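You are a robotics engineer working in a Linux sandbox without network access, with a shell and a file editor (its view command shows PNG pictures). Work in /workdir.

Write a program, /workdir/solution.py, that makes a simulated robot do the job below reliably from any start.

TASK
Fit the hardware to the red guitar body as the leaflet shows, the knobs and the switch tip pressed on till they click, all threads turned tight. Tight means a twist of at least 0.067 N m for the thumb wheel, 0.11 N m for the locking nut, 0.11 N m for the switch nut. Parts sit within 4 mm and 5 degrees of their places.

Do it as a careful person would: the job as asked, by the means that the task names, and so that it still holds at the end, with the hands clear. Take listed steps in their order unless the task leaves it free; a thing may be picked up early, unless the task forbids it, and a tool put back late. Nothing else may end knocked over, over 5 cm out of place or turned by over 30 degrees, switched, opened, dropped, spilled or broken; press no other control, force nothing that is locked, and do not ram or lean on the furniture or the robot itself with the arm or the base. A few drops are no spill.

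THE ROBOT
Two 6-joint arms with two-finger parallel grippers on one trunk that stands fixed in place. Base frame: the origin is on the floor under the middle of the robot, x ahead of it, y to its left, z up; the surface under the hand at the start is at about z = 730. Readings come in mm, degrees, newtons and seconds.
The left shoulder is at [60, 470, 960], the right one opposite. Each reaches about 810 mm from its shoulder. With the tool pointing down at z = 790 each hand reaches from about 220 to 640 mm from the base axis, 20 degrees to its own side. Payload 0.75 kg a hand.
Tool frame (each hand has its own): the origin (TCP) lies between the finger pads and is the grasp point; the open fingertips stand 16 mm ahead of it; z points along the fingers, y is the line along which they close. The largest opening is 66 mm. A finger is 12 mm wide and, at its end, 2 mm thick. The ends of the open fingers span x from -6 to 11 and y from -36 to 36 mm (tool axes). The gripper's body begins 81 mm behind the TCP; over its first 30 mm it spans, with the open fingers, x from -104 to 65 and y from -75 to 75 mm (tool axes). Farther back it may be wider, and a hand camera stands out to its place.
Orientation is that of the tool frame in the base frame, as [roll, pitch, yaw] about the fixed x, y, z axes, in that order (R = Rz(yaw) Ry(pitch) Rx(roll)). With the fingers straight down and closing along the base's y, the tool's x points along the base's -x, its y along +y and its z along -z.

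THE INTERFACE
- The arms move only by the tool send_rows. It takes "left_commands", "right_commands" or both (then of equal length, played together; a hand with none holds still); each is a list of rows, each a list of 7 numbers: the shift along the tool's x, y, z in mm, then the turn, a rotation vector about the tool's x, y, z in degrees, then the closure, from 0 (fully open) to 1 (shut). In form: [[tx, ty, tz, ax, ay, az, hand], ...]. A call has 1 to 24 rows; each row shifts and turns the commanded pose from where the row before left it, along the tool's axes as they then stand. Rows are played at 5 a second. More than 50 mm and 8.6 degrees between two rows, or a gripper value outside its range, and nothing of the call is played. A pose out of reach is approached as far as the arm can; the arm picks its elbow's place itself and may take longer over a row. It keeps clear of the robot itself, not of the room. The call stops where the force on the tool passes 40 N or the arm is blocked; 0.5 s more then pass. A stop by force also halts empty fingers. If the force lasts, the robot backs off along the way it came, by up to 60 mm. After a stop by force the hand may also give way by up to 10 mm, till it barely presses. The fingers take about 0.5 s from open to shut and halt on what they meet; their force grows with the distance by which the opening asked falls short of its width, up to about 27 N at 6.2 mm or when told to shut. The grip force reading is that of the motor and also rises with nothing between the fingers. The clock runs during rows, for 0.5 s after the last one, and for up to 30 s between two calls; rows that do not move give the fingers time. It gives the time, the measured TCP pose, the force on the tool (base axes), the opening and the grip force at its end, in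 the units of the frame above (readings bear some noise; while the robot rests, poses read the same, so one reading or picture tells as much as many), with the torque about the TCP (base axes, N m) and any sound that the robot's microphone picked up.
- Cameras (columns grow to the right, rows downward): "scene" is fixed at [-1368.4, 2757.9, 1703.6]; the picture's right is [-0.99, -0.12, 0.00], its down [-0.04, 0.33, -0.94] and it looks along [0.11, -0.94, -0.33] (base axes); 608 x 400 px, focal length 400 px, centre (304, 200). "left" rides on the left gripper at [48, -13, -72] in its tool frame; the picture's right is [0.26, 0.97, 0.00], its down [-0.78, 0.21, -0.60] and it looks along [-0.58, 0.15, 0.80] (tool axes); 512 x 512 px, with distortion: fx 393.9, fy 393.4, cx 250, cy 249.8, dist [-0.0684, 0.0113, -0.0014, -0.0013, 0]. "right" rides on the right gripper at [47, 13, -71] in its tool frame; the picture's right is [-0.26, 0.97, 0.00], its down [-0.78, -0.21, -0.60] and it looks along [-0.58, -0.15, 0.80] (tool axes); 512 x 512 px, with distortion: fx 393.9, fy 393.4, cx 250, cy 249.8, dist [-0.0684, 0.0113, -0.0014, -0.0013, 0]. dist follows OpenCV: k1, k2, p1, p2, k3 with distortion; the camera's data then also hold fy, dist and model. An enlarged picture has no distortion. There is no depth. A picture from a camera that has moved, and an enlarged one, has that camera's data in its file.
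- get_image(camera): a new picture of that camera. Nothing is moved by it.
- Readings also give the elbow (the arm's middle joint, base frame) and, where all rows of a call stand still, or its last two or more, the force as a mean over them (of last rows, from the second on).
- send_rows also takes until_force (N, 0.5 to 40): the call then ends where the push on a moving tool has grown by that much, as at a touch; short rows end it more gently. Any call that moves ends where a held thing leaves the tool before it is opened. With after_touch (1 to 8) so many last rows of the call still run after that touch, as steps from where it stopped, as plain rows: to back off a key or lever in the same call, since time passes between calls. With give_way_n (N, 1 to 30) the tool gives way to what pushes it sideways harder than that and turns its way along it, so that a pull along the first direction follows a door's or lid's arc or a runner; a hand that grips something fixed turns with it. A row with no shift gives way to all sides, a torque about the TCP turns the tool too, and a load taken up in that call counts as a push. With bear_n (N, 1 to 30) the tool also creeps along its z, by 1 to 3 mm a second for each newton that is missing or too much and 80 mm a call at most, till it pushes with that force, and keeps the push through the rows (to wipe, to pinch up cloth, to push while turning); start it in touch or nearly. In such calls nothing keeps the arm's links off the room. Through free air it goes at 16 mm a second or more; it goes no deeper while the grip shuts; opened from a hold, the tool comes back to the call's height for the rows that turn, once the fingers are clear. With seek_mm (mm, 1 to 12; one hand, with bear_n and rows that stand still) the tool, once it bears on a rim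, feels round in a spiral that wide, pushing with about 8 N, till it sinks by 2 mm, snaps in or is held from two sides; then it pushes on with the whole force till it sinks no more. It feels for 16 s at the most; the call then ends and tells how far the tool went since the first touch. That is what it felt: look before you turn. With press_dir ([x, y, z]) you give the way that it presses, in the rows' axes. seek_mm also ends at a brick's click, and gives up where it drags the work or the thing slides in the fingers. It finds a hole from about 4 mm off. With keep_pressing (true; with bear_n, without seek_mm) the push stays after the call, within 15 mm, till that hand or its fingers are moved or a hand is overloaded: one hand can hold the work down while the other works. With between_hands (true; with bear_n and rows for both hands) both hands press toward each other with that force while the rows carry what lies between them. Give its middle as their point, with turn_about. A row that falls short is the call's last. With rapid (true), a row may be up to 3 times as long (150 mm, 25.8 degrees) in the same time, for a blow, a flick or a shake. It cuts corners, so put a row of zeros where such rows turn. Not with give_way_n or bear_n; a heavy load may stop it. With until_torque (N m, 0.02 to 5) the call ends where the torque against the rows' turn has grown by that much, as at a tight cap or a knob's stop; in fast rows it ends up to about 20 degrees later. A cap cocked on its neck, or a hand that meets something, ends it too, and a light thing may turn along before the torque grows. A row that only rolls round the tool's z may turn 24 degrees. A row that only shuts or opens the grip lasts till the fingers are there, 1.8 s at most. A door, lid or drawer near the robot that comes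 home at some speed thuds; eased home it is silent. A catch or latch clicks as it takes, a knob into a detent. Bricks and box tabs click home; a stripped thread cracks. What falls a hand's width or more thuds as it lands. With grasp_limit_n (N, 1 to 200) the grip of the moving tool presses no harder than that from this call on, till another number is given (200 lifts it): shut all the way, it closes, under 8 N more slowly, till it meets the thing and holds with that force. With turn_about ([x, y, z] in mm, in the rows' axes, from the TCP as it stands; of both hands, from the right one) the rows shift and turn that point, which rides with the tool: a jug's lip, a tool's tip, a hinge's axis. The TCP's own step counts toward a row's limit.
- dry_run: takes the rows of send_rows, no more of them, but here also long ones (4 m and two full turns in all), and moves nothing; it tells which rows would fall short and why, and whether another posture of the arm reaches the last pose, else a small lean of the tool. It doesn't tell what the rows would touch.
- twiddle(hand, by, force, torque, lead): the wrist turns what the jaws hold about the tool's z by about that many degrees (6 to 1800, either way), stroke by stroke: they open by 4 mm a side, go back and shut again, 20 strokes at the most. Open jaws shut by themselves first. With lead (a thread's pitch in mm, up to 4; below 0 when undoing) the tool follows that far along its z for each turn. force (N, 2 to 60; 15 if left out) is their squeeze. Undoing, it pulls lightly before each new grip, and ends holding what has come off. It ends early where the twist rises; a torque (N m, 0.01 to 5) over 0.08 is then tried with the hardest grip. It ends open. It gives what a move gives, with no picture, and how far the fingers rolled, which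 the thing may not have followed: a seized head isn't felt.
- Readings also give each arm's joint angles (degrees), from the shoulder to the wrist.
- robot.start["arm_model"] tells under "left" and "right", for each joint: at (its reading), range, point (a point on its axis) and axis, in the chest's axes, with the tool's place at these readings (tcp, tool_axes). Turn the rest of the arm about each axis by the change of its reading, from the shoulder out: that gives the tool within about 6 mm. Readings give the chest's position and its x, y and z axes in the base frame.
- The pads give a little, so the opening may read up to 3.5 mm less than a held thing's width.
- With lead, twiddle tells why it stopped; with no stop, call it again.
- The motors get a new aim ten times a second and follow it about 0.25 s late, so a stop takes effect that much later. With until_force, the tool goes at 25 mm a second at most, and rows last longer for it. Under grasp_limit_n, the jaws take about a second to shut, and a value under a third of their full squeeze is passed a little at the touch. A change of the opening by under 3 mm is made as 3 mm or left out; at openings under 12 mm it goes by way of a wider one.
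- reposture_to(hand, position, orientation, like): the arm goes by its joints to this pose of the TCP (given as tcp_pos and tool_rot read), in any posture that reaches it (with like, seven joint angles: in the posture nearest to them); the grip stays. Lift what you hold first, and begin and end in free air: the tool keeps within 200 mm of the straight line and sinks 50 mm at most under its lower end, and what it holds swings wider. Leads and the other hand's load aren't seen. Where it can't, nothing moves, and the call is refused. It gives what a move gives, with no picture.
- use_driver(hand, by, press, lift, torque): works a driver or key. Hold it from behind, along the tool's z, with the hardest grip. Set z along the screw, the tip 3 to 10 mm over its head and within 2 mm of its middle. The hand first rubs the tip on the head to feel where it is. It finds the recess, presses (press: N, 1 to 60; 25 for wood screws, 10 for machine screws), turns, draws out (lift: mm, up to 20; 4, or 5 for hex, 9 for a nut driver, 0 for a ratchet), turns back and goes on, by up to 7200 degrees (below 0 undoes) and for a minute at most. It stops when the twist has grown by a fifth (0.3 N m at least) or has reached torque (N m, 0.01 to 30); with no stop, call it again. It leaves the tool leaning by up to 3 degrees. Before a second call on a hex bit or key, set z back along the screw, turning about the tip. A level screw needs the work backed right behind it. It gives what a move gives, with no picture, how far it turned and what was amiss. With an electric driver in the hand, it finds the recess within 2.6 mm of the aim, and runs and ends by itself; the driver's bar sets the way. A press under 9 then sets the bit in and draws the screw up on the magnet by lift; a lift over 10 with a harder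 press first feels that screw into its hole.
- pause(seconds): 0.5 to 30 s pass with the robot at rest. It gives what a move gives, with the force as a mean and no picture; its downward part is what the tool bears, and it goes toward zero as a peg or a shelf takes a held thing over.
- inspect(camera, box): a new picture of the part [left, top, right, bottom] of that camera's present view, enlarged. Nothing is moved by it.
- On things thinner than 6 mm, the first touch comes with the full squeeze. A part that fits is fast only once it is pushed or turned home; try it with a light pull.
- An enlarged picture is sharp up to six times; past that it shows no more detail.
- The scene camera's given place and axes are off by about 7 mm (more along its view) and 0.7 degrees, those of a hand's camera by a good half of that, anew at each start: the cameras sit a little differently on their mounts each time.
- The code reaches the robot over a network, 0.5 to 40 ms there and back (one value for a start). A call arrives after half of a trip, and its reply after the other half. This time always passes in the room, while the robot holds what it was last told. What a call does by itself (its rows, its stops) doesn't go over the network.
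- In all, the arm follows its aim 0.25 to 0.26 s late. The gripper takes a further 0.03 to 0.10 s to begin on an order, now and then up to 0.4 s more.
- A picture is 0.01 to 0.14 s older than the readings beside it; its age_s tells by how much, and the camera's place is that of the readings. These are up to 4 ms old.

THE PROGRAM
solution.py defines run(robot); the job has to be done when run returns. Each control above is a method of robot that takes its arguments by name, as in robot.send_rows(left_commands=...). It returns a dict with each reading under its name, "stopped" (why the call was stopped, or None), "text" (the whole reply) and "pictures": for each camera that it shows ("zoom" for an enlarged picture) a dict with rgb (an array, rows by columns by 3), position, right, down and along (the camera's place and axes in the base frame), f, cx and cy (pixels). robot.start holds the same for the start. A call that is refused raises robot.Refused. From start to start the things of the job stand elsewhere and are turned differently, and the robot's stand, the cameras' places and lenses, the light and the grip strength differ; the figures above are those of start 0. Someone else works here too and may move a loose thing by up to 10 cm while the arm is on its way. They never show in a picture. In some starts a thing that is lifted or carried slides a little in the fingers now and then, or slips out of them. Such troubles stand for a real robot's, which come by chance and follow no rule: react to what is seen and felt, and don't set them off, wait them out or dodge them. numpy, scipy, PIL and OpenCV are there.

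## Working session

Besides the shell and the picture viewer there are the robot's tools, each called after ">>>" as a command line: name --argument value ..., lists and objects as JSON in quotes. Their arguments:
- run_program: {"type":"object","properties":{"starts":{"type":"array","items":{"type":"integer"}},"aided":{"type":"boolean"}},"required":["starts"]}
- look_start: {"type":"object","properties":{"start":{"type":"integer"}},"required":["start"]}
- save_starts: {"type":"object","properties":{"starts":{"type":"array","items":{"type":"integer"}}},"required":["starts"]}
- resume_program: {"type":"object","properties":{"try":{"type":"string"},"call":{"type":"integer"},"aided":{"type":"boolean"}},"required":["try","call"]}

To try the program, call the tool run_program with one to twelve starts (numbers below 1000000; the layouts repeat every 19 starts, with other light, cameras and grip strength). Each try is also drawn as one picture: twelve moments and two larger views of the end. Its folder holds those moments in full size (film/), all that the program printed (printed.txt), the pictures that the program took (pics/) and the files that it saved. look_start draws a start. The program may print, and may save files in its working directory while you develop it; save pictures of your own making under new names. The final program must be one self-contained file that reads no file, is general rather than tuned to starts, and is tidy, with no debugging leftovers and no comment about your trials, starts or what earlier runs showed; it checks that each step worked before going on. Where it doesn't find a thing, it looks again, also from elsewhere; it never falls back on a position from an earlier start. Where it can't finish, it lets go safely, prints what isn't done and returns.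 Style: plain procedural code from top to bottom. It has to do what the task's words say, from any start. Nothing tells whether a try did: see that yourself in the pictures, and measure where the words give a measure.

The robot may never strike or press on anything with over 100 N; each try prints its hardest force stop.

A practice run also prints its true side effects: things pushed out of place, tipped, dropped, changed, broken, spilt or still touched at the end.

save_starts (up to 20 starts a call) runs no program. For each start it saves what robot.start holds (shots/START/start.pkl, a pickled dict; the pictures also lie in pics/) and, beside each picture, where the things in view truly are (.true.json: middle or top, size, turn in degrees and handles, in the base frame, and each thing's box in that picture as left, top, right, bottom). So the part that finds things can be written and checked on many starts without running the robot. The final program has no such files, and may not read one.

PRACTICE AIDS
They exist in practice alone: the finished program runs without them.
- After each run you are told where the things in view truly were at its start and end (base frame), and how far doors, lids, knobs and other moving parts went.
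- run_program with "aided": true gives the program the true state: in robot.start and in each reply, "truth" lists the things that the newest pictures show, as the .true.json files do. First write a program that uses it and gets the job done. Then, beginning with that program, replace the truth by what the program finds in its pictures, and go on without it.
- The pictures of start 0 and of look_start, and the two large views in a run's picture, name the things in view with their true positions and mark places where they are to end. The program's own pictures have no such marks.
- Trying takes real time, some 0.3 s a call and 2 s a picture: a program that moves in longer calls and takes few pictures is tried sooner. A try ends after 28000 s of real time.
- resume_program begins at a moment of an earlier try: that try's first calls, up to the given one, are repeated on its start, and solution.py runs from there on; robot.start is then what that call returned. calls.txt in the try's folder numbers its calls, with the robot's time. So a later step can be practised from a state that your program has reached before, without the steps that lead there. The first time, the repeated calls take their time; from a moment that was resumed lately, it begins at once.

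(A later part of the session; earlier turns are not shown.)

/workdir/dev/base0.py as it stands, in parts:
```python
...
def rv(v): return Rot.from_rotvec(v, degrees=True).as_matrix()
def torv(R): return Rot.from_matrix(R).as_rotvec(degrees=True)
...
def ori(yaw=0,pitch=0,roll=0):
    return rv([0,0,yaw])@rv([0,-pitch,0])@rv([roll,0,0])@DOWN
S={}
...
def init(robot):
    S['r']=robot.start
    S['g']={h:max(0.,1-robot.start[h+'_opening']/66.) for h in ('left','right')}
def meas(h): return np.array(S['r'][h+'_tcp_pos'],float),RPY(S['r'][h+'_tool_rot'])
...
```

```bash
cd /workdir; cat dev/base0.py > solution.py; cat >> solution.py <<'EOF'
def T(R,t):
    M=np.eye(4);M[:3,:3]=R;M[:3,3]=t;return M
def fk(m,q):
    M=np.eye(4);J=[]
    for a,p,q0,qi in zip(m['axis'],m['point'],m['at'],q):
        a=np.array(a,float);p=np.array(p,float)
        if not a.any(): continue
        a/=np.linalg.norm(a); J.append((M[:3,:3]@a,M[:3,:3]@p+M[:3,3]))
        R=rv(a*(qi-q0)); M=M@T(R,p-R@p)
    M=M@T(np.array(m['tool_axes']).T,m['tcp'])
    return M,np.array([np.r_[np.cross(a,M[:3,3]-p)*np.pi/180,a] for a,p in J]).T
def run(robot):
    init(robot); h='right'; m=robot.start['arm_model'][h]
    C=[*meas(h)]
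    def send(pts,tag):
        rs=[]
        for p,R in pts:
            rs.append([*map(float,C[1].T@(p-C[0])),*map(float,torv(C[1].T@R)),0.7]); C[0],C[1]=np.array(p,float),R
        S['r']=r=robot.send_rows(right_commands=rs)
        p,R=meas(h); e=np.r_[C[0]-p,torv(C[1]@R.T)]
        J=fk(m,r[h+'_joint angles'])[1]
        print('%-8s'%tag,'%.1f'%r['time_s'],'meas-cmd',-e[:3],'lag',np.linalg.solve(J,e),'F',r[h+'_wrist_force'])
        return p
    def line(p,R,step,hold=0):
        p=np.array(p,float); w=torv(C[1].T@R); n=int(max(1,np.ceil(np.linalg.norm(p-C[0])/step),np.ceil(np.linalg.norm(w)/7)))
        return [(C[0]+(p-C[0])*i/n,C[1]@rv(w*i/n)) for i in range(1,n+1)]+[(p,R)]*hold
    R=ori(30,0)
    for P in ([330,20,850],[450,-430,850]):
        P=np.array(P,float)
        send(line(P+[0,0,50],R,45),'far')
        send(line(P+[0,0,50],R,45,3),'wait')
        for step in (25,10,3):
            send(line(P,R,step),'down%d'%step); send(line(P+[0,0,50],R,step),'up')
        send(line(P,R,10),'down')
        for i in range(4): send(line(C[0]-[0,0,1],R,10),'d1')
        for d in ([15,0,0],[-15,0,0],[0,15,0],[0,-15,0]):
            send(line(C[0]+d,R,5),'side')
        for rep in range(3):
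          for A in (1.,):
            J=fk(m,S['r'][h+'_joint angles'])[1]; v=J@np.array([.5,.6,-1.,1,1,1])*A; P0=C[0].copy()
            pts=[]
            for i in range(10):
                s=(-1)**i*1.5*(1-i/11); pts+=[(P0+s*v[:3],rv(s*v[3:])@R)]*2
            print(v); send(pts+[(P0,R)],'dither')
            send(line(C[0]+[5,5,10],R,5),'side')
        for rep in range(3):
            tgt=P+np.array([[3,1,0],[-2,3,1],[0,-3,-2]][rep])
            for i in range(6):
                p,_=meas(h); p=send([(C[0]+tgt-p,R)],'int'); print('    err',p-tgt)
        R=ori(0,0)
EOF
```

```text
(no output)
```

>>> run_program --starts '[3]'

```text
start 3: the program crashed; ended at 42 s after 24 calls; force stops 0; side effects: none; picture: runs/009_start3/film.png
truly, at the start (base frame, mm): open-coil pickup middle [412.0, 274.0, 742.0], turned -54.0 degrees; pickup ring middle [602.0, -418.0, 749.0], turned -107.0 degrees; covered pickup middle [470.0, 378.0, 742.0], turned -70.0 degrees; pickup ring middle [574.0, -514.0, 749.0], turned -107.0 degrees; guitar bridge middle [620.0, 243.0, 736.0], turned -80.0 degrees; tailpiece middle [582.0, 336.0, 737.0], turned -125.0 degrees; switch washer middle [522.0, -373.0, 748.0], turned -107.0 degrees; thumb wheel middle [468.0, -342.0, 749.0], turned -107.0 degrees; locking nut middle [436.0, -450.0, 746.0], turned -107.0 degrees; thumb wheel middle [452.0, -396.0, 749.0], turned -107.0 degrees; locking nut middle [420.0, -504.0, 746.0], turned -107.0 degrees; volume knob middle [411.0, -325.0, 747.0], turned -107.0 degrees; volume knob middle [379.0, -433.0, 747.0], turned -107.0 degrees; tone knob middle [395.0, -379.0, 747.0], turned -107.0 degrees; tone knob middle [363.0, -486.0, 747.0], turned -107.0 degrees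; switch nut middle [502.0, -440.0, 751.0], turned -107.0 degrees
truly, at the end (base frame, mm): open-coil pickup middle [412.0, 274.0, 742.0], turned -54.0 degrees; pickup ring middle [602.0, -418.0, 749.0], turned -107.0 degrees; covered pickup middle [470.0, 378.0, 742.0], turned -70.0 degrees; guitar bridge middle [620.0, 243.0, 736.0], turned -80.0 degrees; tailpiece middle [582.0, 336.0, 737.0], turned -125.0 degrees; switch washer middle [522.0, -373.0, 748.0], turned -107.0 degrees; thumb wheel middle [468.0, -342.0, 749.0], turned -107.0 degrees; thumb wheel middle [452.0, -396.0, 749.0], turned -107.0 degrees; volume knob middle [411.0, -325.0, 747.0], turned -107.0 degrees; tone knob middle [395.0, -379.0, 747.0], turned -107.0 degrees; guitar body middle [557.0, -30.0, 770.0], turned -90.0 degrees; parts board middle [502.0, -440.0, 740.0], turned -107.0 degrees
      18.1 meas-cmd [ -26.1 -184.5   39.3] lag [ 13.62  29.74 -36.09   0.43   6.16   0.17] F [1.0, -0.2, 3.6]
d1       18.8 meas-cmd [ -26.2 -184.6   39.2] lag [ 13.61  29.75 -36.12   0.43   6.19   0.26] F [0.7, 1.3, 3.6]
d1       19.5 meas-cmd [ -26.2 -184.5   39. ] lag [ 13.55  29.66 -36.16   0.54   6.27   0.15] F [0.9, -0.2, 2.3]
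d1       20.2 meas-cmd [ -26.2 -184.5   38.9] lag [ 13.62  29.65 -36.19   0.44   6.35   0.26] F [0.0, -0.1, 3.1]
side     21.4 meas-cmd [ -29.1 -189.8   35.4] lag [ 14.34  29.56 -37.45   0.56   7.45   1.01] F [-4.3, -4.4, -0.8]
side     22.5 meas-cmd [ -26.1 -186.5   31.6] lag [ 13.83  28.39 -36.58   0.64   7.02   0.47] F [4.3, 4.9, -1.1]
side     23.6 meas-cmd [ -25.  -195.5   34.9] lag [ 14.47  30.37 -38.85   0.55   8.03   1.14] F [-3.6, -4.7, -0.2]
side     24.7 meas-cmd [ -30.3 -192.9   29.5] lag [ 14.25  29.08 -37.73   0.71   7.11   0.85] F [5.3, 7.6, -1.0]
[-3.74  5.44  0.42  0.05  1.01 -1.04]
dither   29.4 meas-cmd [ -30.4 -193.3   31.9] lag [ 14.44  29.86 -37.94   0.51   7.31   1.24] F [-0.8, -2.0, -1.4]
side     30.6 meas-cmd [ -30.5 -194.6   32.4] lag [ 14.42  30.31 -38.3    0.44   7.14   1.17] F [-2.6, -2.7, -1.8]
[-3.83  5.48  0.48  0.07  1.04 -1.  ]
dither   35.3 meas-cmd [ -28.6 -195.1   31.8] lag [ 14.67  30.06 -38.17   0.6    7.31   1.13] F [1.7, 1.7, 0.1]
side     36.4 meas-cmd [ -29.2 -196.2   31.2] lag [ 14.61  30.52 -38.84   0.54   7.65   1.33] F [-2.7, -3.3, -1.4]
[-3.92  5.52  0.5   0.09  1.05 -0.97]
dither   41.1 meas-cmd [ -27.3 -196.5   32.4] lag [ 14.78  30.35 -38.41   0.7    7.21   1.11] F [1.3, 2.3, 0.1]
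side     42.2 meas-cmd [ -26.6 -203.1   29.6] lag [ 15.57  30.56 -39.27   0.94   7.35   1.59] F [-4.8, -8.6, -6.1]
Traceback (most recent call last):
  File "solution.py", line 105, in run
    p,_=meas(h); p=send([(C[0]+tgt-p,R)],'int'); print('    err',p-tgt)
                   ~~~~^^^^^^^^^^^^^^^^^^^^^^^^
  File "solution.py", line 75, in send
    S['r']=r=robot.send_rows(right_commands=rs)
             ~~~~~~~~~~~~~~~^^^^^^^^^^^^^^^^^^^
Refused: row 1 steps farther than a row can; nothing moved
```

```bash
cd /workdir; d=$(ls -d runs/* | tail -1); grep -v '^int' $d/printed.txt | awk '/err/{printf "%s", $0; n++; if(n%6==0) print ""; next}{print}' | cut -c1-200
```

```text
far      1.8 meas-cmd [ -16.8 -194.8   36.3] lag [ 16.49  30.04 -34.45   0.5    4.19   0.78] F [-3.0, -14.3, 1.9]
wait     3.1 meas-cmd [ -16.4 -194.8   36.1] lag [ 16.46  29.96 -34.48   0.59   4.25   0.71] F [-2.9, -13.4, 2.1]
down25   4.0 meas-cmd [ -25.4 -184.8   37.6] lag [ 13.7   29.49 -36.15   0.54   6.42   0.2 ] F [0.2, 0.5, 3.6]
up       4.9 meas-cmd [ -24.7 -196.9   14.6] lag [ 15.23  27.29 -36.75   1.44   5.76   0.53] F [3.0, -2.0, -13.5]
down10   6.5 meas-cmd [ -25.4 -186.6   38.2] lag [ 14.01  29.73 -36.2    0.54   6.25   0.5 ] F [1.3, 0.2, 2.6]
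up       8.0 meas-cmd [ -27.  -196.1   14.9] lag [ 14.87  27.48 -36.91   1.36   5.65   0.31] F [2.1, -0.9, -14.1]
down3    11.9 meas-cmd [ -25.9 -186.    38.7] lag [ 13.86  29.78 -36.18   0.54   6.16   0.26] F [0.0, 0.2, 2.5]
up       15.8 meas-cmd [ -27.6 -196.1   15.1] lag [ 14.78  27.59 -36.98   1.34   5.6    0.23] F [2.8, -2.0, -14.7]
down     17.3 meas-cmd [ -26.5 -184.9   39.8] lag [ 13.59  29.88 -36.07   0.53   5.95   0.09] F [0.4, 0.2, 3.1]
d1       18.1 meas-cmd [ -26.1 -184.5   39.3] lag [ 13.62  29.74 -36.09   0.43   6.16   0.17] F [1.0, -0.2, 3.6]
d1       18.8 meas-cmd [ -26.2 -184.6   39.2] lag [ 13.61  29.75 -36.12   0.43   6.19   0.26] F [0.7, 1.3, 3.6]
d1       19.5 meas-cmd [ -26.2 -184.5   39. ] lag [ 13.55  29.66 -36.16   0.54   6.27   0.15] F [0.9, -0.2, 2.3]
d1       20.2 meas-cmd [ -26.2 -184.5   38.9] lag [ 13.62  29.65 -36.19   0.44   6.35   0.26] F [0.0, -0.1, 3.1]
side     21.4 meas-cmd [ -29.1 -189.8   35.4] lag [ 14.34  29.56 -37.45   0.56   7.45   1.01] F [-4.3, -4.4, -0.8]
side     22.5 meas-cmd [ -26.1 -186.5   31.6] lag [ 13.83  28.39 -36.58   0.64   7.02   0.47] F [4.3, 4.9, -1.1]
side     23.6 meas-cmd [ -25.  -195.5   34.9] lag [ 14.47  30.37 -38.85   0.55   8.03   1.14] F [-3.6, -4.7, -0.2]
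side     24.7 meas-cmd [ -30.3 -192.9   29.5] lag [ 14.25  29.08 -37.73   0.71   7.11   0.85] F [5.3, 7.6, -1.0]
[-3.74  5.44  0.42  0.05  1.01 -1.04]
dither   29.4 meas-cmd [ -30.4 -193.3   31.9] lag [ 14.44  29.86 -37.94   0.51   7.31   1.24] F [-0.8, -2.0, -1.4]
side     30.6 meas-cmd [ -30.5 -194.6   32.4] lag [ 14.42  30.31 -38.3    0.44   7.14   1.17] F [-2.6, -2.7, -1.8]
[-3.83  5.48  0.48  0.07  1.04 -1.  ]
dither   35.3 meas-cmd [ -28.6 -195.1   31.8] lag [ 14.67  30.06 -38.17   0.6    7.31   1.13] F [1.7, 1.7, 0.1]
side     36.4 meas-cmd [ -29.2 -196.2   31.2] lag [ 14.61  30.52 -38.84   0.54   7.65   1.33] F [-2.7, -3.3, -1.4]
[-3.92  5.52  0.5   0.09  1.05 -0.97]
dither   41.1 meas-cmd [ -27.3 -196.5   32.4] lag [ 14.78  30.35 -38.41   0.7    7.21   1.11] F [1.3, 2.3, 0.1]
side     42.2 meas-cmd [ -26.6 -203.1   29.6] lag [ 15.57  30.56 -39.27   0.94   7.35   1.59] F [-4.8, -8.6, -6.1]
Traceback (most recent call last):
  File "solution.py", line 105, in run
    p,_=meas(h); p=send([(C[0]+tgt-p,R)],'int'); print('    err',p-tgt)                   ~~~~^^^^^^^^^^^^^^^^^^^^^^^^
  File "solution.py", line 75, in send
    S['r']=r=robot.send_rows(right_commands=rs)
             ~~~~~~~~~~~~~~~^^^^^^^^^^^^^^^^^^^
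Refused: row 1 steps farther than a row can; nothing moved
```

```bash
cd /workdir; sed -i "s/    C=\[\*meas(h)\]/    goto(robot,'left',[280,350,980],ori(0,0)); C=[*meas(h)]/" solution.py; sed -i "s/'F',r\[h+'_wrist_force'\])$/'F',r[h+'_wrist_force'],r['stopped'] or '')/" solution.py
```

```text
(no output)
```

>>> run_program --starts '[3]' --aided true

```text
start 3: the program ran to its end; ended at 115 s after 83 calls; force stops 0; side effects: none; picture: runs/010_start3/film.png
truly, at the start (base frame, mm): open-coil pickup middle [412.0, 274.0, 742.0], turned -54.0 degrees; pickup ring middle [602.0, -418.0, 749.0], turned -107.0 degrees; covered pickup middle [470.0, 378.0, 742.0], turned -70.0 degrees; pickup ring middle [574.0, -514.0, 749.0], turned -107.0 degrees; guitar bridge middle [620.0, 243.0, 736.0], turned -80.0 degrees; tailpiece middle [582.0, 336.0, 737.0], turned -125.0 degrees; switch washer middle [522.0, -373.0, 748.0], turned -107.0 degrees; thumb wheel middle [468.0, -342.0, 749.0], turned -107.0 degrees; locking nut middle [436.0, -450.0, 746.0], turned -107.0 degrees; thumb wheel middle [452.0, -396.0, 749.0], turned -107.0 degrees; locking nut middle [420.0, -504.0, 746.0], turned -107.0 degrees; volume knob middle [411.0, -325.0, 747.0], turned -107.0 degrees; volume knob middle [379.0, -433.0, 747.0], turned -107.0 degrees; tone knob middle [395.0, -379.0, 747.0], turned -107.0 degrees; tone knob middle [363.0, -486.0, 747.0], turned -107.0 degrees; switch nut middle [502.0, -440.0, 751.0], turned -107.0 degrees
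truly, at the end (base frame, mm): open-coil pickup middle [412.0, 274.0, 742.0], turned -54.0 degrees; pickup ring middle [602.0, -418.0, 749.0], turned -107.0 degrees; covered pickup middle [470.0, 378.0, 742.0], turned -70.0 degrees; pickup ring middle [574.0, -514.0, 749.0], turned -107.0 degrees; guitar bridge middle [620.0, 243.0, 736.0], turned -80.0 degrees; tailpiece middle [582.0, 336.0, 737.0], turned -125.0 degrees; switch washer middle [522.0, -373.0, 748.0], turned -107.0 degrees; thumb wheel middle [468.0, -342.0, 749.0], turned -107.0 degrees; locking nut middle [436.0, -450.0, 746.0], turned -107.0 degrees; thumb wheel middle [452.0, -396.0, 749.0], turned -107.0 degrees; locking nut middle [420.0, -504.0, 746.0], turned -107.0 degrees; volume knob middle [411.0, -325.0, 747.0], turned -107.0 degrees; volume knob middle [379.0, -433.0, 747.0], turned -107.0 degrees; tone knob middle [395.0, -379.0, 747.0], turned -107.0 degrees; tone knob middle [363.0, -486.0, 747.0], turned -107.0 degrees; switch nut middle [502.0, -440.0, 751.0], turned -107.0 degrees
.74  0.69 -1.05]
dither   101.1 meas-cmd [-1.1  0.1 -2.7] lag [ 0.02 -0.54  0.25 -0.12 -0.5   0.08] F [-1.4, 0.5, -0.8] 
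side     102.2 meas-cmd [-1.7 -0.2 -4.8] lag [ 0.05 -0.63 -0.07 -0.13 -0.09  0.01] F [-3.2, -1.4, -2.1] 
int      102.9 meas-cmd [2.5 1.3 1.1] lag [-0.09 -0.39  0.89 -0.15 -0.68 -0.2 ] F [3.3, 0.3, 1.1] 
    err [4.2 1.5 5.9]
int      103.7 meas-cmd [1.9 2.3 0.6] lag [-0.23 -0.41  0.81 -0.16 -0.69 -0.34] F [3.8, -0.3, 1.6] 
    err [-0.6  1.  -0.5]
int      104.4 meas-cmd [ 1.7  2.2 -0.2] lag [-0.23 -0.42  0.63 -0.15 -0.4  -0.24] F [2.8, 0.5, 0.4] 
    err [-0.2 -0.1 -0.8]
int      105.1 meas-cmd [ 1.5  2.  -1. ] lag [-0.2  -0.52  0.61 -0.16 -0.38 -0.21] F [-0.2, -0.5, -0.4] 
    err [-0.2 -0.2 -0.8]
int      105.8 meas-cmd [ 1.1  1.8 -1.8] lag [-0.18 -0.55  0.47 -0.16 -0.21 -0.18] F [0.1, -0.5, -1.3] 
    err [-0.4 -0.2 -0.8]
int      106.5 meas-cmd [ 0.1  1.6 -2.6] lag [-0.21 -0.54  0.26 -0.05 -0.12 -0.28] F [0.7, -0.8, -2.2] 
    err [-1.  -0.2 -0.8]
int      107.3 meas-cmd [ 1.4  0.2 -5.5] lag [ 0.04 -1.25  0.73 -0.11 -0.27 -0.  ] F [7.4, 0.4, -3.3] 
    err [ 1.3 -1.4 -2.9]
int      108.0 meas-cmd [ 1.8  0.3 -6.1] lag [ 0.03 -1.38  0.79 -0.11 -0.2  -0.01] F [6.8, 0.2, -4.1] 
    err [ 0.4  0.1 -0.6]
int      108.7 meas-cmd [ 1.1  0.1 -6.5] lag [ 0.05 -1.32  0.58 -0.11 -0.06  0.01] F [7.3, 0.1, -3.4] 
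    err [-0.7 -0.2 -0.4]
int      109.4 meas-cmd [-0.4 -0.2 -6.8] lag [ 0.08 -1.22  0.36 -0.14 -0.13  0.06] F [3.9, -0.1, -3.7] 
    err [-1.5 -0.3 -0.3]
int      110.2 meas-cmd [-2.4 -0.6 -6.9] lag [ 0.11 -0.98 -0.06 -0.15 -0.05  0.1 ] F [-0.1, -0.3, -3.5] 
    err [-2.  -0.4 -0.1]
int      110.9 meas-cmd [-1.3 -0.5 -4.6] lag [ 0.1  -0.72  0.08 -0.11 -0.15  0.06] F [-2.5, -0.8, -2.5] 
    err [1.1 0.1 2.3]
int      111.6 meas-cmd [0.  1.6 0.9] lag [-0.22 -0.09  0.35 -0.04 -0.56 -0.29] F [-1.5, 0.3, 1.7] 
    err [1.3 2.1 5.5]
int      112.3 meas-cmd [2.5 1.9 3.5] lag [-0.2   0.04  0.77 -0.11 -0.69 -0.23] F [1.5, 0.8, 2.8] 
    err [2.5 0.3 2.6]
int      113.0 meas-cmd [2.1 1.7 2.9] lag [-0.17 -0.01  0.71 -0.12 -0.69 -0.2 ] F [1.9, 0.6, 1.8] 
    err [-0.4 -0.2 -0.6]
int      113.8 meas-cmd [1.6 1.5 2.2] lag [-0.14 -0.06  0.63 -0.13 -0.65 -0.16] F [1.9, -0.4, 2.4] 
    err [-0.5 -0.2 -0.7]
int      114.5 meas-cmd [1.  1.2 1.4] lag [-0.11 -0.06  0.43 -0.14 -0.46 -0.13] F [1.8, -0.8, 1.9] 
    err [-0.6 -0.3 -0.8]
int      115.2 meas-cmd [0.3 0.9 0.5] lag [-0.07 -0.05  0.2  -0.14 -0.24 -0.09] F [-1.8, -0.8, 0.6] 
    err [-0.7 -0.3 -0.9]
```

```bash
cd /workdir; d=$(ls -d runs/* | tail -1); grep -v '^int' $d/printed.txt | awk '/    err/{printf "%s", $0; n++; if(n%6==0) print ""; next}{print}' | cut -c1-200 | head -32
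```

```text
goto [280. 350. 980.] err [-1.  -0.3 -2.1] [-0.9  0.4  0.1] left p [279.0, 349.7, 977.9] [-179.1, -0.4, -179.9] F [5.8, -2.4, 1.5] M [0.17, 0.16, -0.02] o 66.1 0.1 stop None t 3.0 {}
far      5.5 meas-cmd [ 0.2 -2.1 -3.4] lag [-0.09 -0.18 -0.32  0.58 -0.08 -0.13] F [-5.8, -10.1, -1.0] 
wait     6.9 meas-cmd [ 1.  -0.6 -3.8] lag [-0.11 -0.64  0.47  0.63 -0.33 -0.15] F [-6.3, -11.0, -0.6] 
down25   7.8 meas-cmd [ 1.9 -0.7  1.2] lag [-0.03 -0.29  0.78  0.66 -0.77 -0.05] F [0.6, 0.9, 3.5] 
up       8.7 meas-cmd [ -0.2  -4.3 -21.9] lag [-0.04 -2.19 -0.13  0.66 -0.06 -0.09] F [0.3, 2.7, -3.9] 
down10   10.2 meas-cmd [ 2.  -0.8 -0. ] lag [-0.01 -0.34  0.65  0.66 -0.58 -0.04] F [-0.8, 1.0, 2.3] 
up       11.7 meas-cmd [  0.2  -4.7 -21.1] lag [ 0.01 -2.12 -0.13  0.66 -0.14 -0.03] F [1.4, 2.2, -2.9] 
down3    15.7 meas-cmd [ 1.7 -1.2  1. ] lag [-0.02 -0.15  0.47  0.66 -0.6  -0.05] F [1.0, 1.8, 2.6] 
up       19.7 meas-cmd [  0.2  -3.9 -20.6] lag [-0.01 -2.15  0.05  0.63 -0.15 -0.05] F [0.1, 1.1, -2.9] 
down     21.2 meas-cmd [ 1.7 -0.9  0.4] lag [-0.04 -0.26  0.56  0.66 -0.58 -0.06] F [0.9, 1.3, 2.4] 
d1       21.9 meas-cmd [ 1.7 -0.9 -0.5] lag [-0.05 -0.44  0.74  0.7  -0.71 -0.08] F [-1.0, -1.0, 3.0] 
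d1       22.6 meas-cmd [ 1.5 -1.3 -1.1] lag [-0.04 -0.57  0.87  0.68 -0.94 -0.07] F [-1.9, -2.9, 2.1] 
d1       23.4 meas-cmd [ 2.1 -0.6 -0.5] lag [ 0.   -0.52  0.89  0.61 -0.73 -0.01] F [-0.9, 0.1, 3.3] 
d1       24.1 meas-cmd [ 2.1 -0.5 -0.5] lag [-0.02 -0.46  0.78  0.66 -0.6  -0.05] F [-0.5, 0.5, 2.7] 
side     25.2 meas-cmd [ 0.1 -1.  -3.5] lag [-0.17 -0.47  0.21  0.65 -0.24 -0.28] F [-6.5, -10.2, -0.5] 
side     26.3 meas-cmd [  1.7  -4.7 -17.9] lag [ 0.17 -2.37  1.01  0.62 -0.74  0.15] F [7.9, 13.7, -2.4] 
side     27.4 meas-cmd [ 2.1 -3.6 -3.3] lag [ 0.12 -0.2  -0.26  0.67 -0.18  0.12] F [-6.4, -11.8, -0.2] 
side     28.6 meas-cmd [ -0.1  -3.1 -17.4] lag [-0.1  -2.53  1.42  0.69 -1.06 -0.23] F [7.7, 13.8, -1.2] 
[-7.31  3.86 -0.77 -0.07  1.1  -0.74]
dither   33.3 meas-cmd [  0.5  -4.  -14.4] lag [ 0.03 -1.75  0.51  0.61 -0.5   0.21] F [-0.7, -1.6, -2.0] 
side     34.4 meas-cmd [-0.4 -1.2 -3.5] lag [-0.18 -0.42  0.12  0.59 -0.28  0.02] F [-5.9, -11.4, -0.6] 
[-7.44  3.83 -0.78 -0.05  1.14 -0.68]
dither   39.1 meas-cmd [ 1.9 -3.6 -9.7] lag [ 0.13 -1.25  0.5   0.63 -0.55 -0.07] F [0.0, -0.4, -0.6] 
side     40.2 meas-cmd [ 0.3 -2.1 -3.9] lag [-0.07 -0.27 -0.24  0.59 -0.07 -0.23] F [-6.7, -12.6, -1.1] 
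[-7.6   3.73 -0.81 -0.03  1.15 -0.61]
dither   45.0 meas-cmd [  2.4  -3.8 -10.2] lag [ 0.17 -1.27  0.47  0.64 -0.49  0.32] F [5.7, 9.7, 0.8] 
side     46.1 meas-cmd [ 0.8 -2.1 -4. ] lag [-0.03 -0.31 -0.17  0.59 -0.1   0.05] F [-7.1, -12.5, -0.5] 
    err [  0.4  -2.3 -13.4]    err [ 0.1 -1.  -2.1]    err [ 0.4 -0.1  1.1]    err [0.1 0.4 1.6]    err [0.1 1.  1.4]    err [-0.2  0.2 -0.6]
    err [ 0.1 -1.1 -2.2]    err [ 0.  -0.9 -0.7]    err [0.9 0.9 2.8]    err [-0.4  0.5 -0.1]    err [-0.6  0.6 -0.1]    err [-1.  -0.2 -0.8]
    err [-2.2  1.6 -0.9]    err [ 0.4 -1.4 -1.2]    err [ 0.4 -1.4 -0.9]    err [ 1.  -0.3  2.3]    err [1.1 0.4 3. ]    err [0.7 0.2 1.6]
far      61.8 meas-cmd [-1.5  0.1 -5. ] lag [-0.03 -0.84  0.16 -0.02 -0.42 -0.02] F [-1.1, -0.1, -3.2] 
wait     63.1 meas-cmd [-0.9 -0.  -4.2] lag [-0.01 -0.87  0.37 -0.01 -0.6   0.1 ] F [-1.0, -1.0, -3.4] 
```

```bash
cd /workdir; ls; ls dev runs; cat dev/base0.py; cat dev/kin.py; cat dev/vis0.py
```

```text
dev
pics
runs
shots
solution.py
start0
dev:
ba.py
base0.py
fba.py
gba.pkl
gba.py
kin.py
mont.py
t1.py
t2.py
t3.py
vis0.py

runs:
002_start1
003_start0
004_start0
005_start0
006_start1
007_start1
008_start3
009_start3
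010_start3
import numpy as np, cv2, pickle
from scipy.spatial.transform import Rotation as Rot
np.set_printoptions(precision=2, suppress=True, linewidth=200)
def RPY(r): return Rot.from_euler('xyz', r, degrees=True).as_matrix()
def rv(v): return Rot.from_rotvec(v, degrees=True).as_matrix()
def torv(R): return Rot.from_matrix(R).as_rotvec(degrees=True)
DOWN=np.diag([-1.,1,-1])
def ori(yaw=0,pitch=0,roll=0):
    return rv([0,0,yaw])@rv([0,-pitch,0])@rv([roll,0,0])@DOWN
S={}
LOG=[]
def init(robot):
    S['r']=robot.start
    S['g']={h:max(0.,1-robot.start[h+'_opening']/66.) for h in ('left','right')}
def meas(h): return np.array(S['r'][h+'_tcp_pos'],float),RPY(S['r'][h+'_tool_rot'])
def show(h,tag=''):
    r=S['r']
    ex={k:v for k,v in r.items() if not (k.startswith(('left_','right_','chest')) or k in ('text','pictures','truth','stopped','time_s') or 'allow a turn' in k)}
    print(tag,h,'p',r[h+'_tcp_pos'],r[h+'_tool_rot'],'F',r[h+'_wrist_force'],'M',r[h+'_moment'],'o',r[h+'_opening'],r[h+'_finger_force'],'stop',r['stopped'],'t',r['time_s'],ex)
def rows(robot,h,rs,tag='',**kw):
    S['r']=robot.send_rows(**{h+'_commands':[[float(x) for x in r] for r in rs]},**kw)
    S['g'][h]=rs[-1][6]
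    show(h,tag)
    return S['r']
def goto(robot,h,p,R=None,g=None,step=35,ang=7,hold=0,**kw):
    p0,R0=meas(h)
    if R is None: R=R0
    p=np.array(p,float)
    if g is None: g=S['g'][h]
    w=torv(R0.T@R)
    n=int(max(1,np.ceil(np.linalg.norm(p-p0)/step),np.ceil(np.linalg.norm(w)/ang)))
    rs=[];Rc=R0
    for i in range(n):
        rs.append(list(Rc.T@((p-p0)/n))+list(w/n)+[g]); Rc=Rc@rv(w/n)
    rs+=[[0,0,0,0,0,0,g]]*hold
    for i in range(0,len(rs),24):
        S['r']=robot.send_rows(**{h+'_commands':[[float(x) for x in r] for r in rs[i:i+24]]},**kw)
        if S['r']['stopped']: break
    S['g'][h]=g
    pm,Rm=meas(h)
    show(h,'goto %s err %s %s'%(p,pm-p,torv(Rm@R.T)))
    return S['r']
def snap(robot,h,name,box=None):
    r=robot.get_image(camera=h) if box is None else robot.inspect(camera=h,box=[int(b) for b in box])
    p=r['pictures'][h if box is None else 'zoom']
    cv2.imwrite(name+'.png',p['rgb'][:,:,::-1])
    LOG.append((name,p,r.get('truth'),{k:v for k,v in S['r'].items() if k not in('pictures','truth')}))
    pickle.dump(LOG,open('log.pkl','wb'))
    S['pic']=p
    return r
def proj(p,X):
    d=np.array(X,float)-p['position']
    return np.array([p['cx']+p['f']*(d@p['right'])/(d@p['along']),p['cy']+p['f']*(d@p['down'])/(d@p['along'])])
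def zoomat(robot,h,name,pic,X,half):
    u=np.clip(proj(pic,X),half,511-half)
    return snap(robot,h,name,[u[0]-half,u[1]-half,u[0]+half,u[1]+half])
import numpy as np, pickle
from scipy.spatial.transform import Rotation as Rot
np.set_printoptions(precision=2, suppress=True, linewidth=160)
def rv(v): return Rot.from_rotvec(v, degrees=True).as_matrix()
def fk(m,q):
    R=np.eye(3);t=np.zeros(3);pts=[]
    for a,p,q0,qi in zip(m['axis'],m['point'],m['at'],q):
        pts.append(R@np.array(p)+t)
        a=np.array(a,float)
        if not a.any(): continue
        Ri=rv(a/np.linalg.norm(a)*(qi-q0)); ti=np.array(p)-Ri@np.array(p)
        t=R@ti+t; R=R@Ri
    return R@np.array(m['tcp'])+t, R@np.array(m['tool_axes']).T, pts
if __name__=='__main__':
  for s in (0,1,2,3):
    st=pickle.load(open(f'/workdir/shots/{s}/start.pkl','rb'))
    for h in ('left','right'):
        m=st['arm_model'][h]
        p,R,pts=fk(m,[0,0,0,90,0,0,0])
        print(h,p,R.round(3).tolist()); print(np.array(pts).round(1).tolist())
import numpy as np, cv2, pickle
from scipy.spatial.transform import Rotation as Rot
np.set_printoptions(precision=2, suppress=True, linewidth=200)
def rv(v): return Rot.from_rotvec(v, degrees=True).as_matrix()
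def torv(R): return Rot.from_matrix(R).as_rotvec(degrees=True)
def RPY(r): return Rot.from_euler('xyz', r, degrees=True).as_matrix()
def T(R,t):
    M=np.eye(4);M[:3,:3]=R;M[:3,3]=t;return M
inv=np.linalg.inv
def camT(p):
    R=np.array([p['right'],p['down'],p['along']],float).T
    U,_,V=np.linalg.svd(R)
    return T(U@V,p['position'])
def project(p,C,X):
    Y=(np.asarray(X,float)-C[:3,3])@C[:3,:3]
    z=np.maximum(Y[...,2],1e-3)
    x,y=Y[...,0]/z,Y[...,1]/z
    if 'dist' in p:
        k1,k2,p1,p2,k3=p['dist']; r2=np.minimum(x*x+y*y,2.); k=1+r2*(k1+r2*(k2+r2*k3))
        x,y=x*k+2*p1*x*y+p2*(r2+2*x*x),y*k+p1*(r2+2*y*y)+2*p2*x*y
    return np.stack([p['cx']+p['f']*x,p['cy']+p.get('fy',p['f'])*y],-1)
def rays(p,C,uv):
    uv=np.asarray(uv,float).reshape(-1,1,2)
    K=np.array([[p['f'],0,p['cx']],[0,p.get('fy',p['f']),p['cy']],[0,0,1]])
    n=cv2.undistortPoints(uv,K,np.array(p.get('dist',[0,0,0,0,0]),float)).reshape(-1,2)
    return np.c_[n,np.ones(len(n))]@C[:3,:3].T
def back(p,C,uv,z):
    d=rays(p,C,uv); return C[:3,3]+d*((z-C[2,3])/d[:,2])[:,None]
def rect(p,C,x0,x1,y0,y1,z,s):
    xs=np.arange(x0,x1,1/s);ys=np.arange(y0,y1,1/s)
    X,Y=np.meshgrid(xs,ys,indexing='ij')
    uv=project(p,C,np.stack([X,Y,np.full_like(X,z)],-1)).astype(np.float32)
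    return cv2.remap(p['rgb'],uv[...,0],uv[...,1],cv2.INTER_LINEAR)

# ---- edges: array N x 10: point, tangent, outward, channel
def edge(P,Tg,Out,ch):
    P=np.asarray(P,float).reshape(-1,3)
    return np.c_[P,np.broadcast_to(Tg,P.shape),np.broadcast_to(Out,P.shape),np.full(len(P),ch)]
def circle(c,r,ch,n=24,sign=1):
    a=(np.arange(n)+.5)*2*np.pi/n; o=np.c_[np.cos(a),np.sin(a),0*a]
    return edge(np.asarray(c,float)+r*o,np.c_[-o[:,1],o[:,0],0*a],sign*o,ch)
def line(a,b,out,ch,n):
    a,b=np.asarray(a,float),np.asarray(b,float); t=(np.arange(n)+.5)/n
    return edge(a+t[:,None]*(b-a),(b-a)/np.linalg.norm(b-a),out,ch)
def poly(V,ch,n,sign=1):
    V=np.asarray(V,float); E=[]
    for i,(a,b) in enumerate(zip(V,np.roll(V,-1,0))):
        d=(b-a)/np.linalg.norm(b-a)
        E.append(line(a,b,sign*np.array([d[1],-d[0],0]),ch,n if np.isscalar(n) else n[i]))
    return np.vstack(E)
def flanks(c,r,z0,z1,eye,ch,n):
    d=np.asarray(eye[:2])-c[:2]; L=np.linalg.norm(d); a0=np.arctan2(d[1],d[0]); w=np.arccos(min(r/L,1.))
    E=[]
    for a in (a0-w,a0+w):
        o=np.array([np.cos(a),np.sin(a),0]); b=np.array([c[0],c[1],0])+r*o
        E.append(line(b+[0,0,z0],b+[0,0,z1],o,ch,n))
    return np.vstack(E)
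def hidden(P,eye,c,r,z0,z1,ahead=False):
    # does the ray from the eye through P meet the upright cylinder?
    d=P-eye; dz=np.minimum(d[:,2],-1e-6)
    t0=(z1-eye[2])/dz; t1=(z0-eye[2])/dz
    if not ahead: t1=np.minimum(t1,0.999)
    o=eye[:2]-np.asarray(c[:2]); t=np.clip(-(d[:,:2]@o)/np.maximum((d[:,:2]**2).sum(1),1e-9),t0,np.maximum(t0,t1))
    return (t1>=t0)&(np.linalg.norm(o+t[:,None]*d[:,:2],axis=1)<r)
def normals(p,C,E):
    u=project(p,C,E[:,:3]); t=project(p,C,E[:,:3]+.1*E[:,3:6])-u; o=project(p,C,E[:,:3]+.1*E[:,6:9])-u
    n=np.c_[t[:,1],-t[:,0]]; n/=np.linalg.norm(n,axis=1)[:,None]+1e-12
    return u,n*np.where((n*o).sum(1)<0,-1,1)[:,None]
def search(chs,u,n,ch,rng,mask=None,minc=4.):
    s=np.arange(-rng-1,rng+1.01,.5)
    xy=(u[:,None,:]+s[None,:,None]*n[:,None,:]).astype(np.float32)
    prof=np.zeros(xy.shape[:2],np.float32)
    for k in np.unique(ch).astype(int):
        i=ch==k; prof[i]=cv2.remap(chs[k],xy[i,:,0],xy[i,:,1],cv2.INTER_LINEAR,borderMode=cv2.BORDER_REPLICATE)
    g=prof[:,:-2]-prof[:,2:]; s=s[1:-1]
    pk=(g[:,1:-1]>=g[:,:-2])&(g[:,1:-1]>g[:,2:])
    sc=np.where(pk,g[:,1:-1]*np.exp(-.5*(s[1:-1]/rng)**2),-1)
    j=sc.argmax(1)+1; i=np.arange(len(u)); a,b,c=g[i,j-1],g[i,j],g[i,j+1]
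    d=s[j]+.5*np.clip(.5*(a-c)/np.minimum(a-2*b+c,-1e-6),-1,1)
    v=u+d[:,None]*n
    ok=(sc[i,j-1]>0)&(b>minc)&(v>3).all(1)&(v<508).all(1)
    if mask is not None:
        vi=np.clip(v,0,511).astype(int); ok&=mask[vi[:,1],vi[:,0]]==0
    return d,ok,b
def channels(p):
    im=cv2.GaussianBlur(p['rgb'].astype(np.float32),(0,0),.8)
    R,G,B=im[...,0],im[...,1],im[...,2]
    return [(G+B)/2, R, R-(G+B)/2]
def fingermask(p):
    im=cv2.GaussianBlur(p['rgb'],(0,0),1.5)
    m=(im.max(2)<52).astype(np.uint8)
    m=cv2.morphologyEx(m,cv2.MORPH_OPEN,np.ones((5,5)))
    n,l,st,_=cv2.connectedComponentsWithStats(m)
    keep=[i for i in range(1,n) if st[i,4]>6000]
    return cv2.dilate(np.isin(l,keep).astype(np.uint8),np.ones((9,9)))
def inview(p,C,E,mask=None,m=4):
    Y=(E[:,:3]-C[:3,3])@C[:3,:3]
    u=project(p,C,E[:,:3]); ok=(Y[:,2]>20)&(np.abs(Y[:,:2]).max(1)<Y[:,2])&(u>m).all(1)&(u<511-m).all(1)
    if mask is not None:
        ui=np.clip(u,0,511).astype(int); ok&=mask[ui[:,1],ui[:,0]]==0
    return ok
def draw(p,C,E,ok=None,s=2,im=None):
    if im is None: im=cv2.resize(p['rgb'][:,:,::-1],None,fx=s,fy=s,interpolation=cv2.INTER_CUBIC)
    u=(project(p,C,E[:,:3])+.5)*s-.5
    for i,q in enumerate(u):
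        if np.abs(q).max()<5000: cv2.circle(im,(int(q[0]*16),int(q[1]*16)),16,(0,255,0) if ok is None or ok[i] else (255,0,0),-1,cv2.LINE_AA,4)
    return im
```

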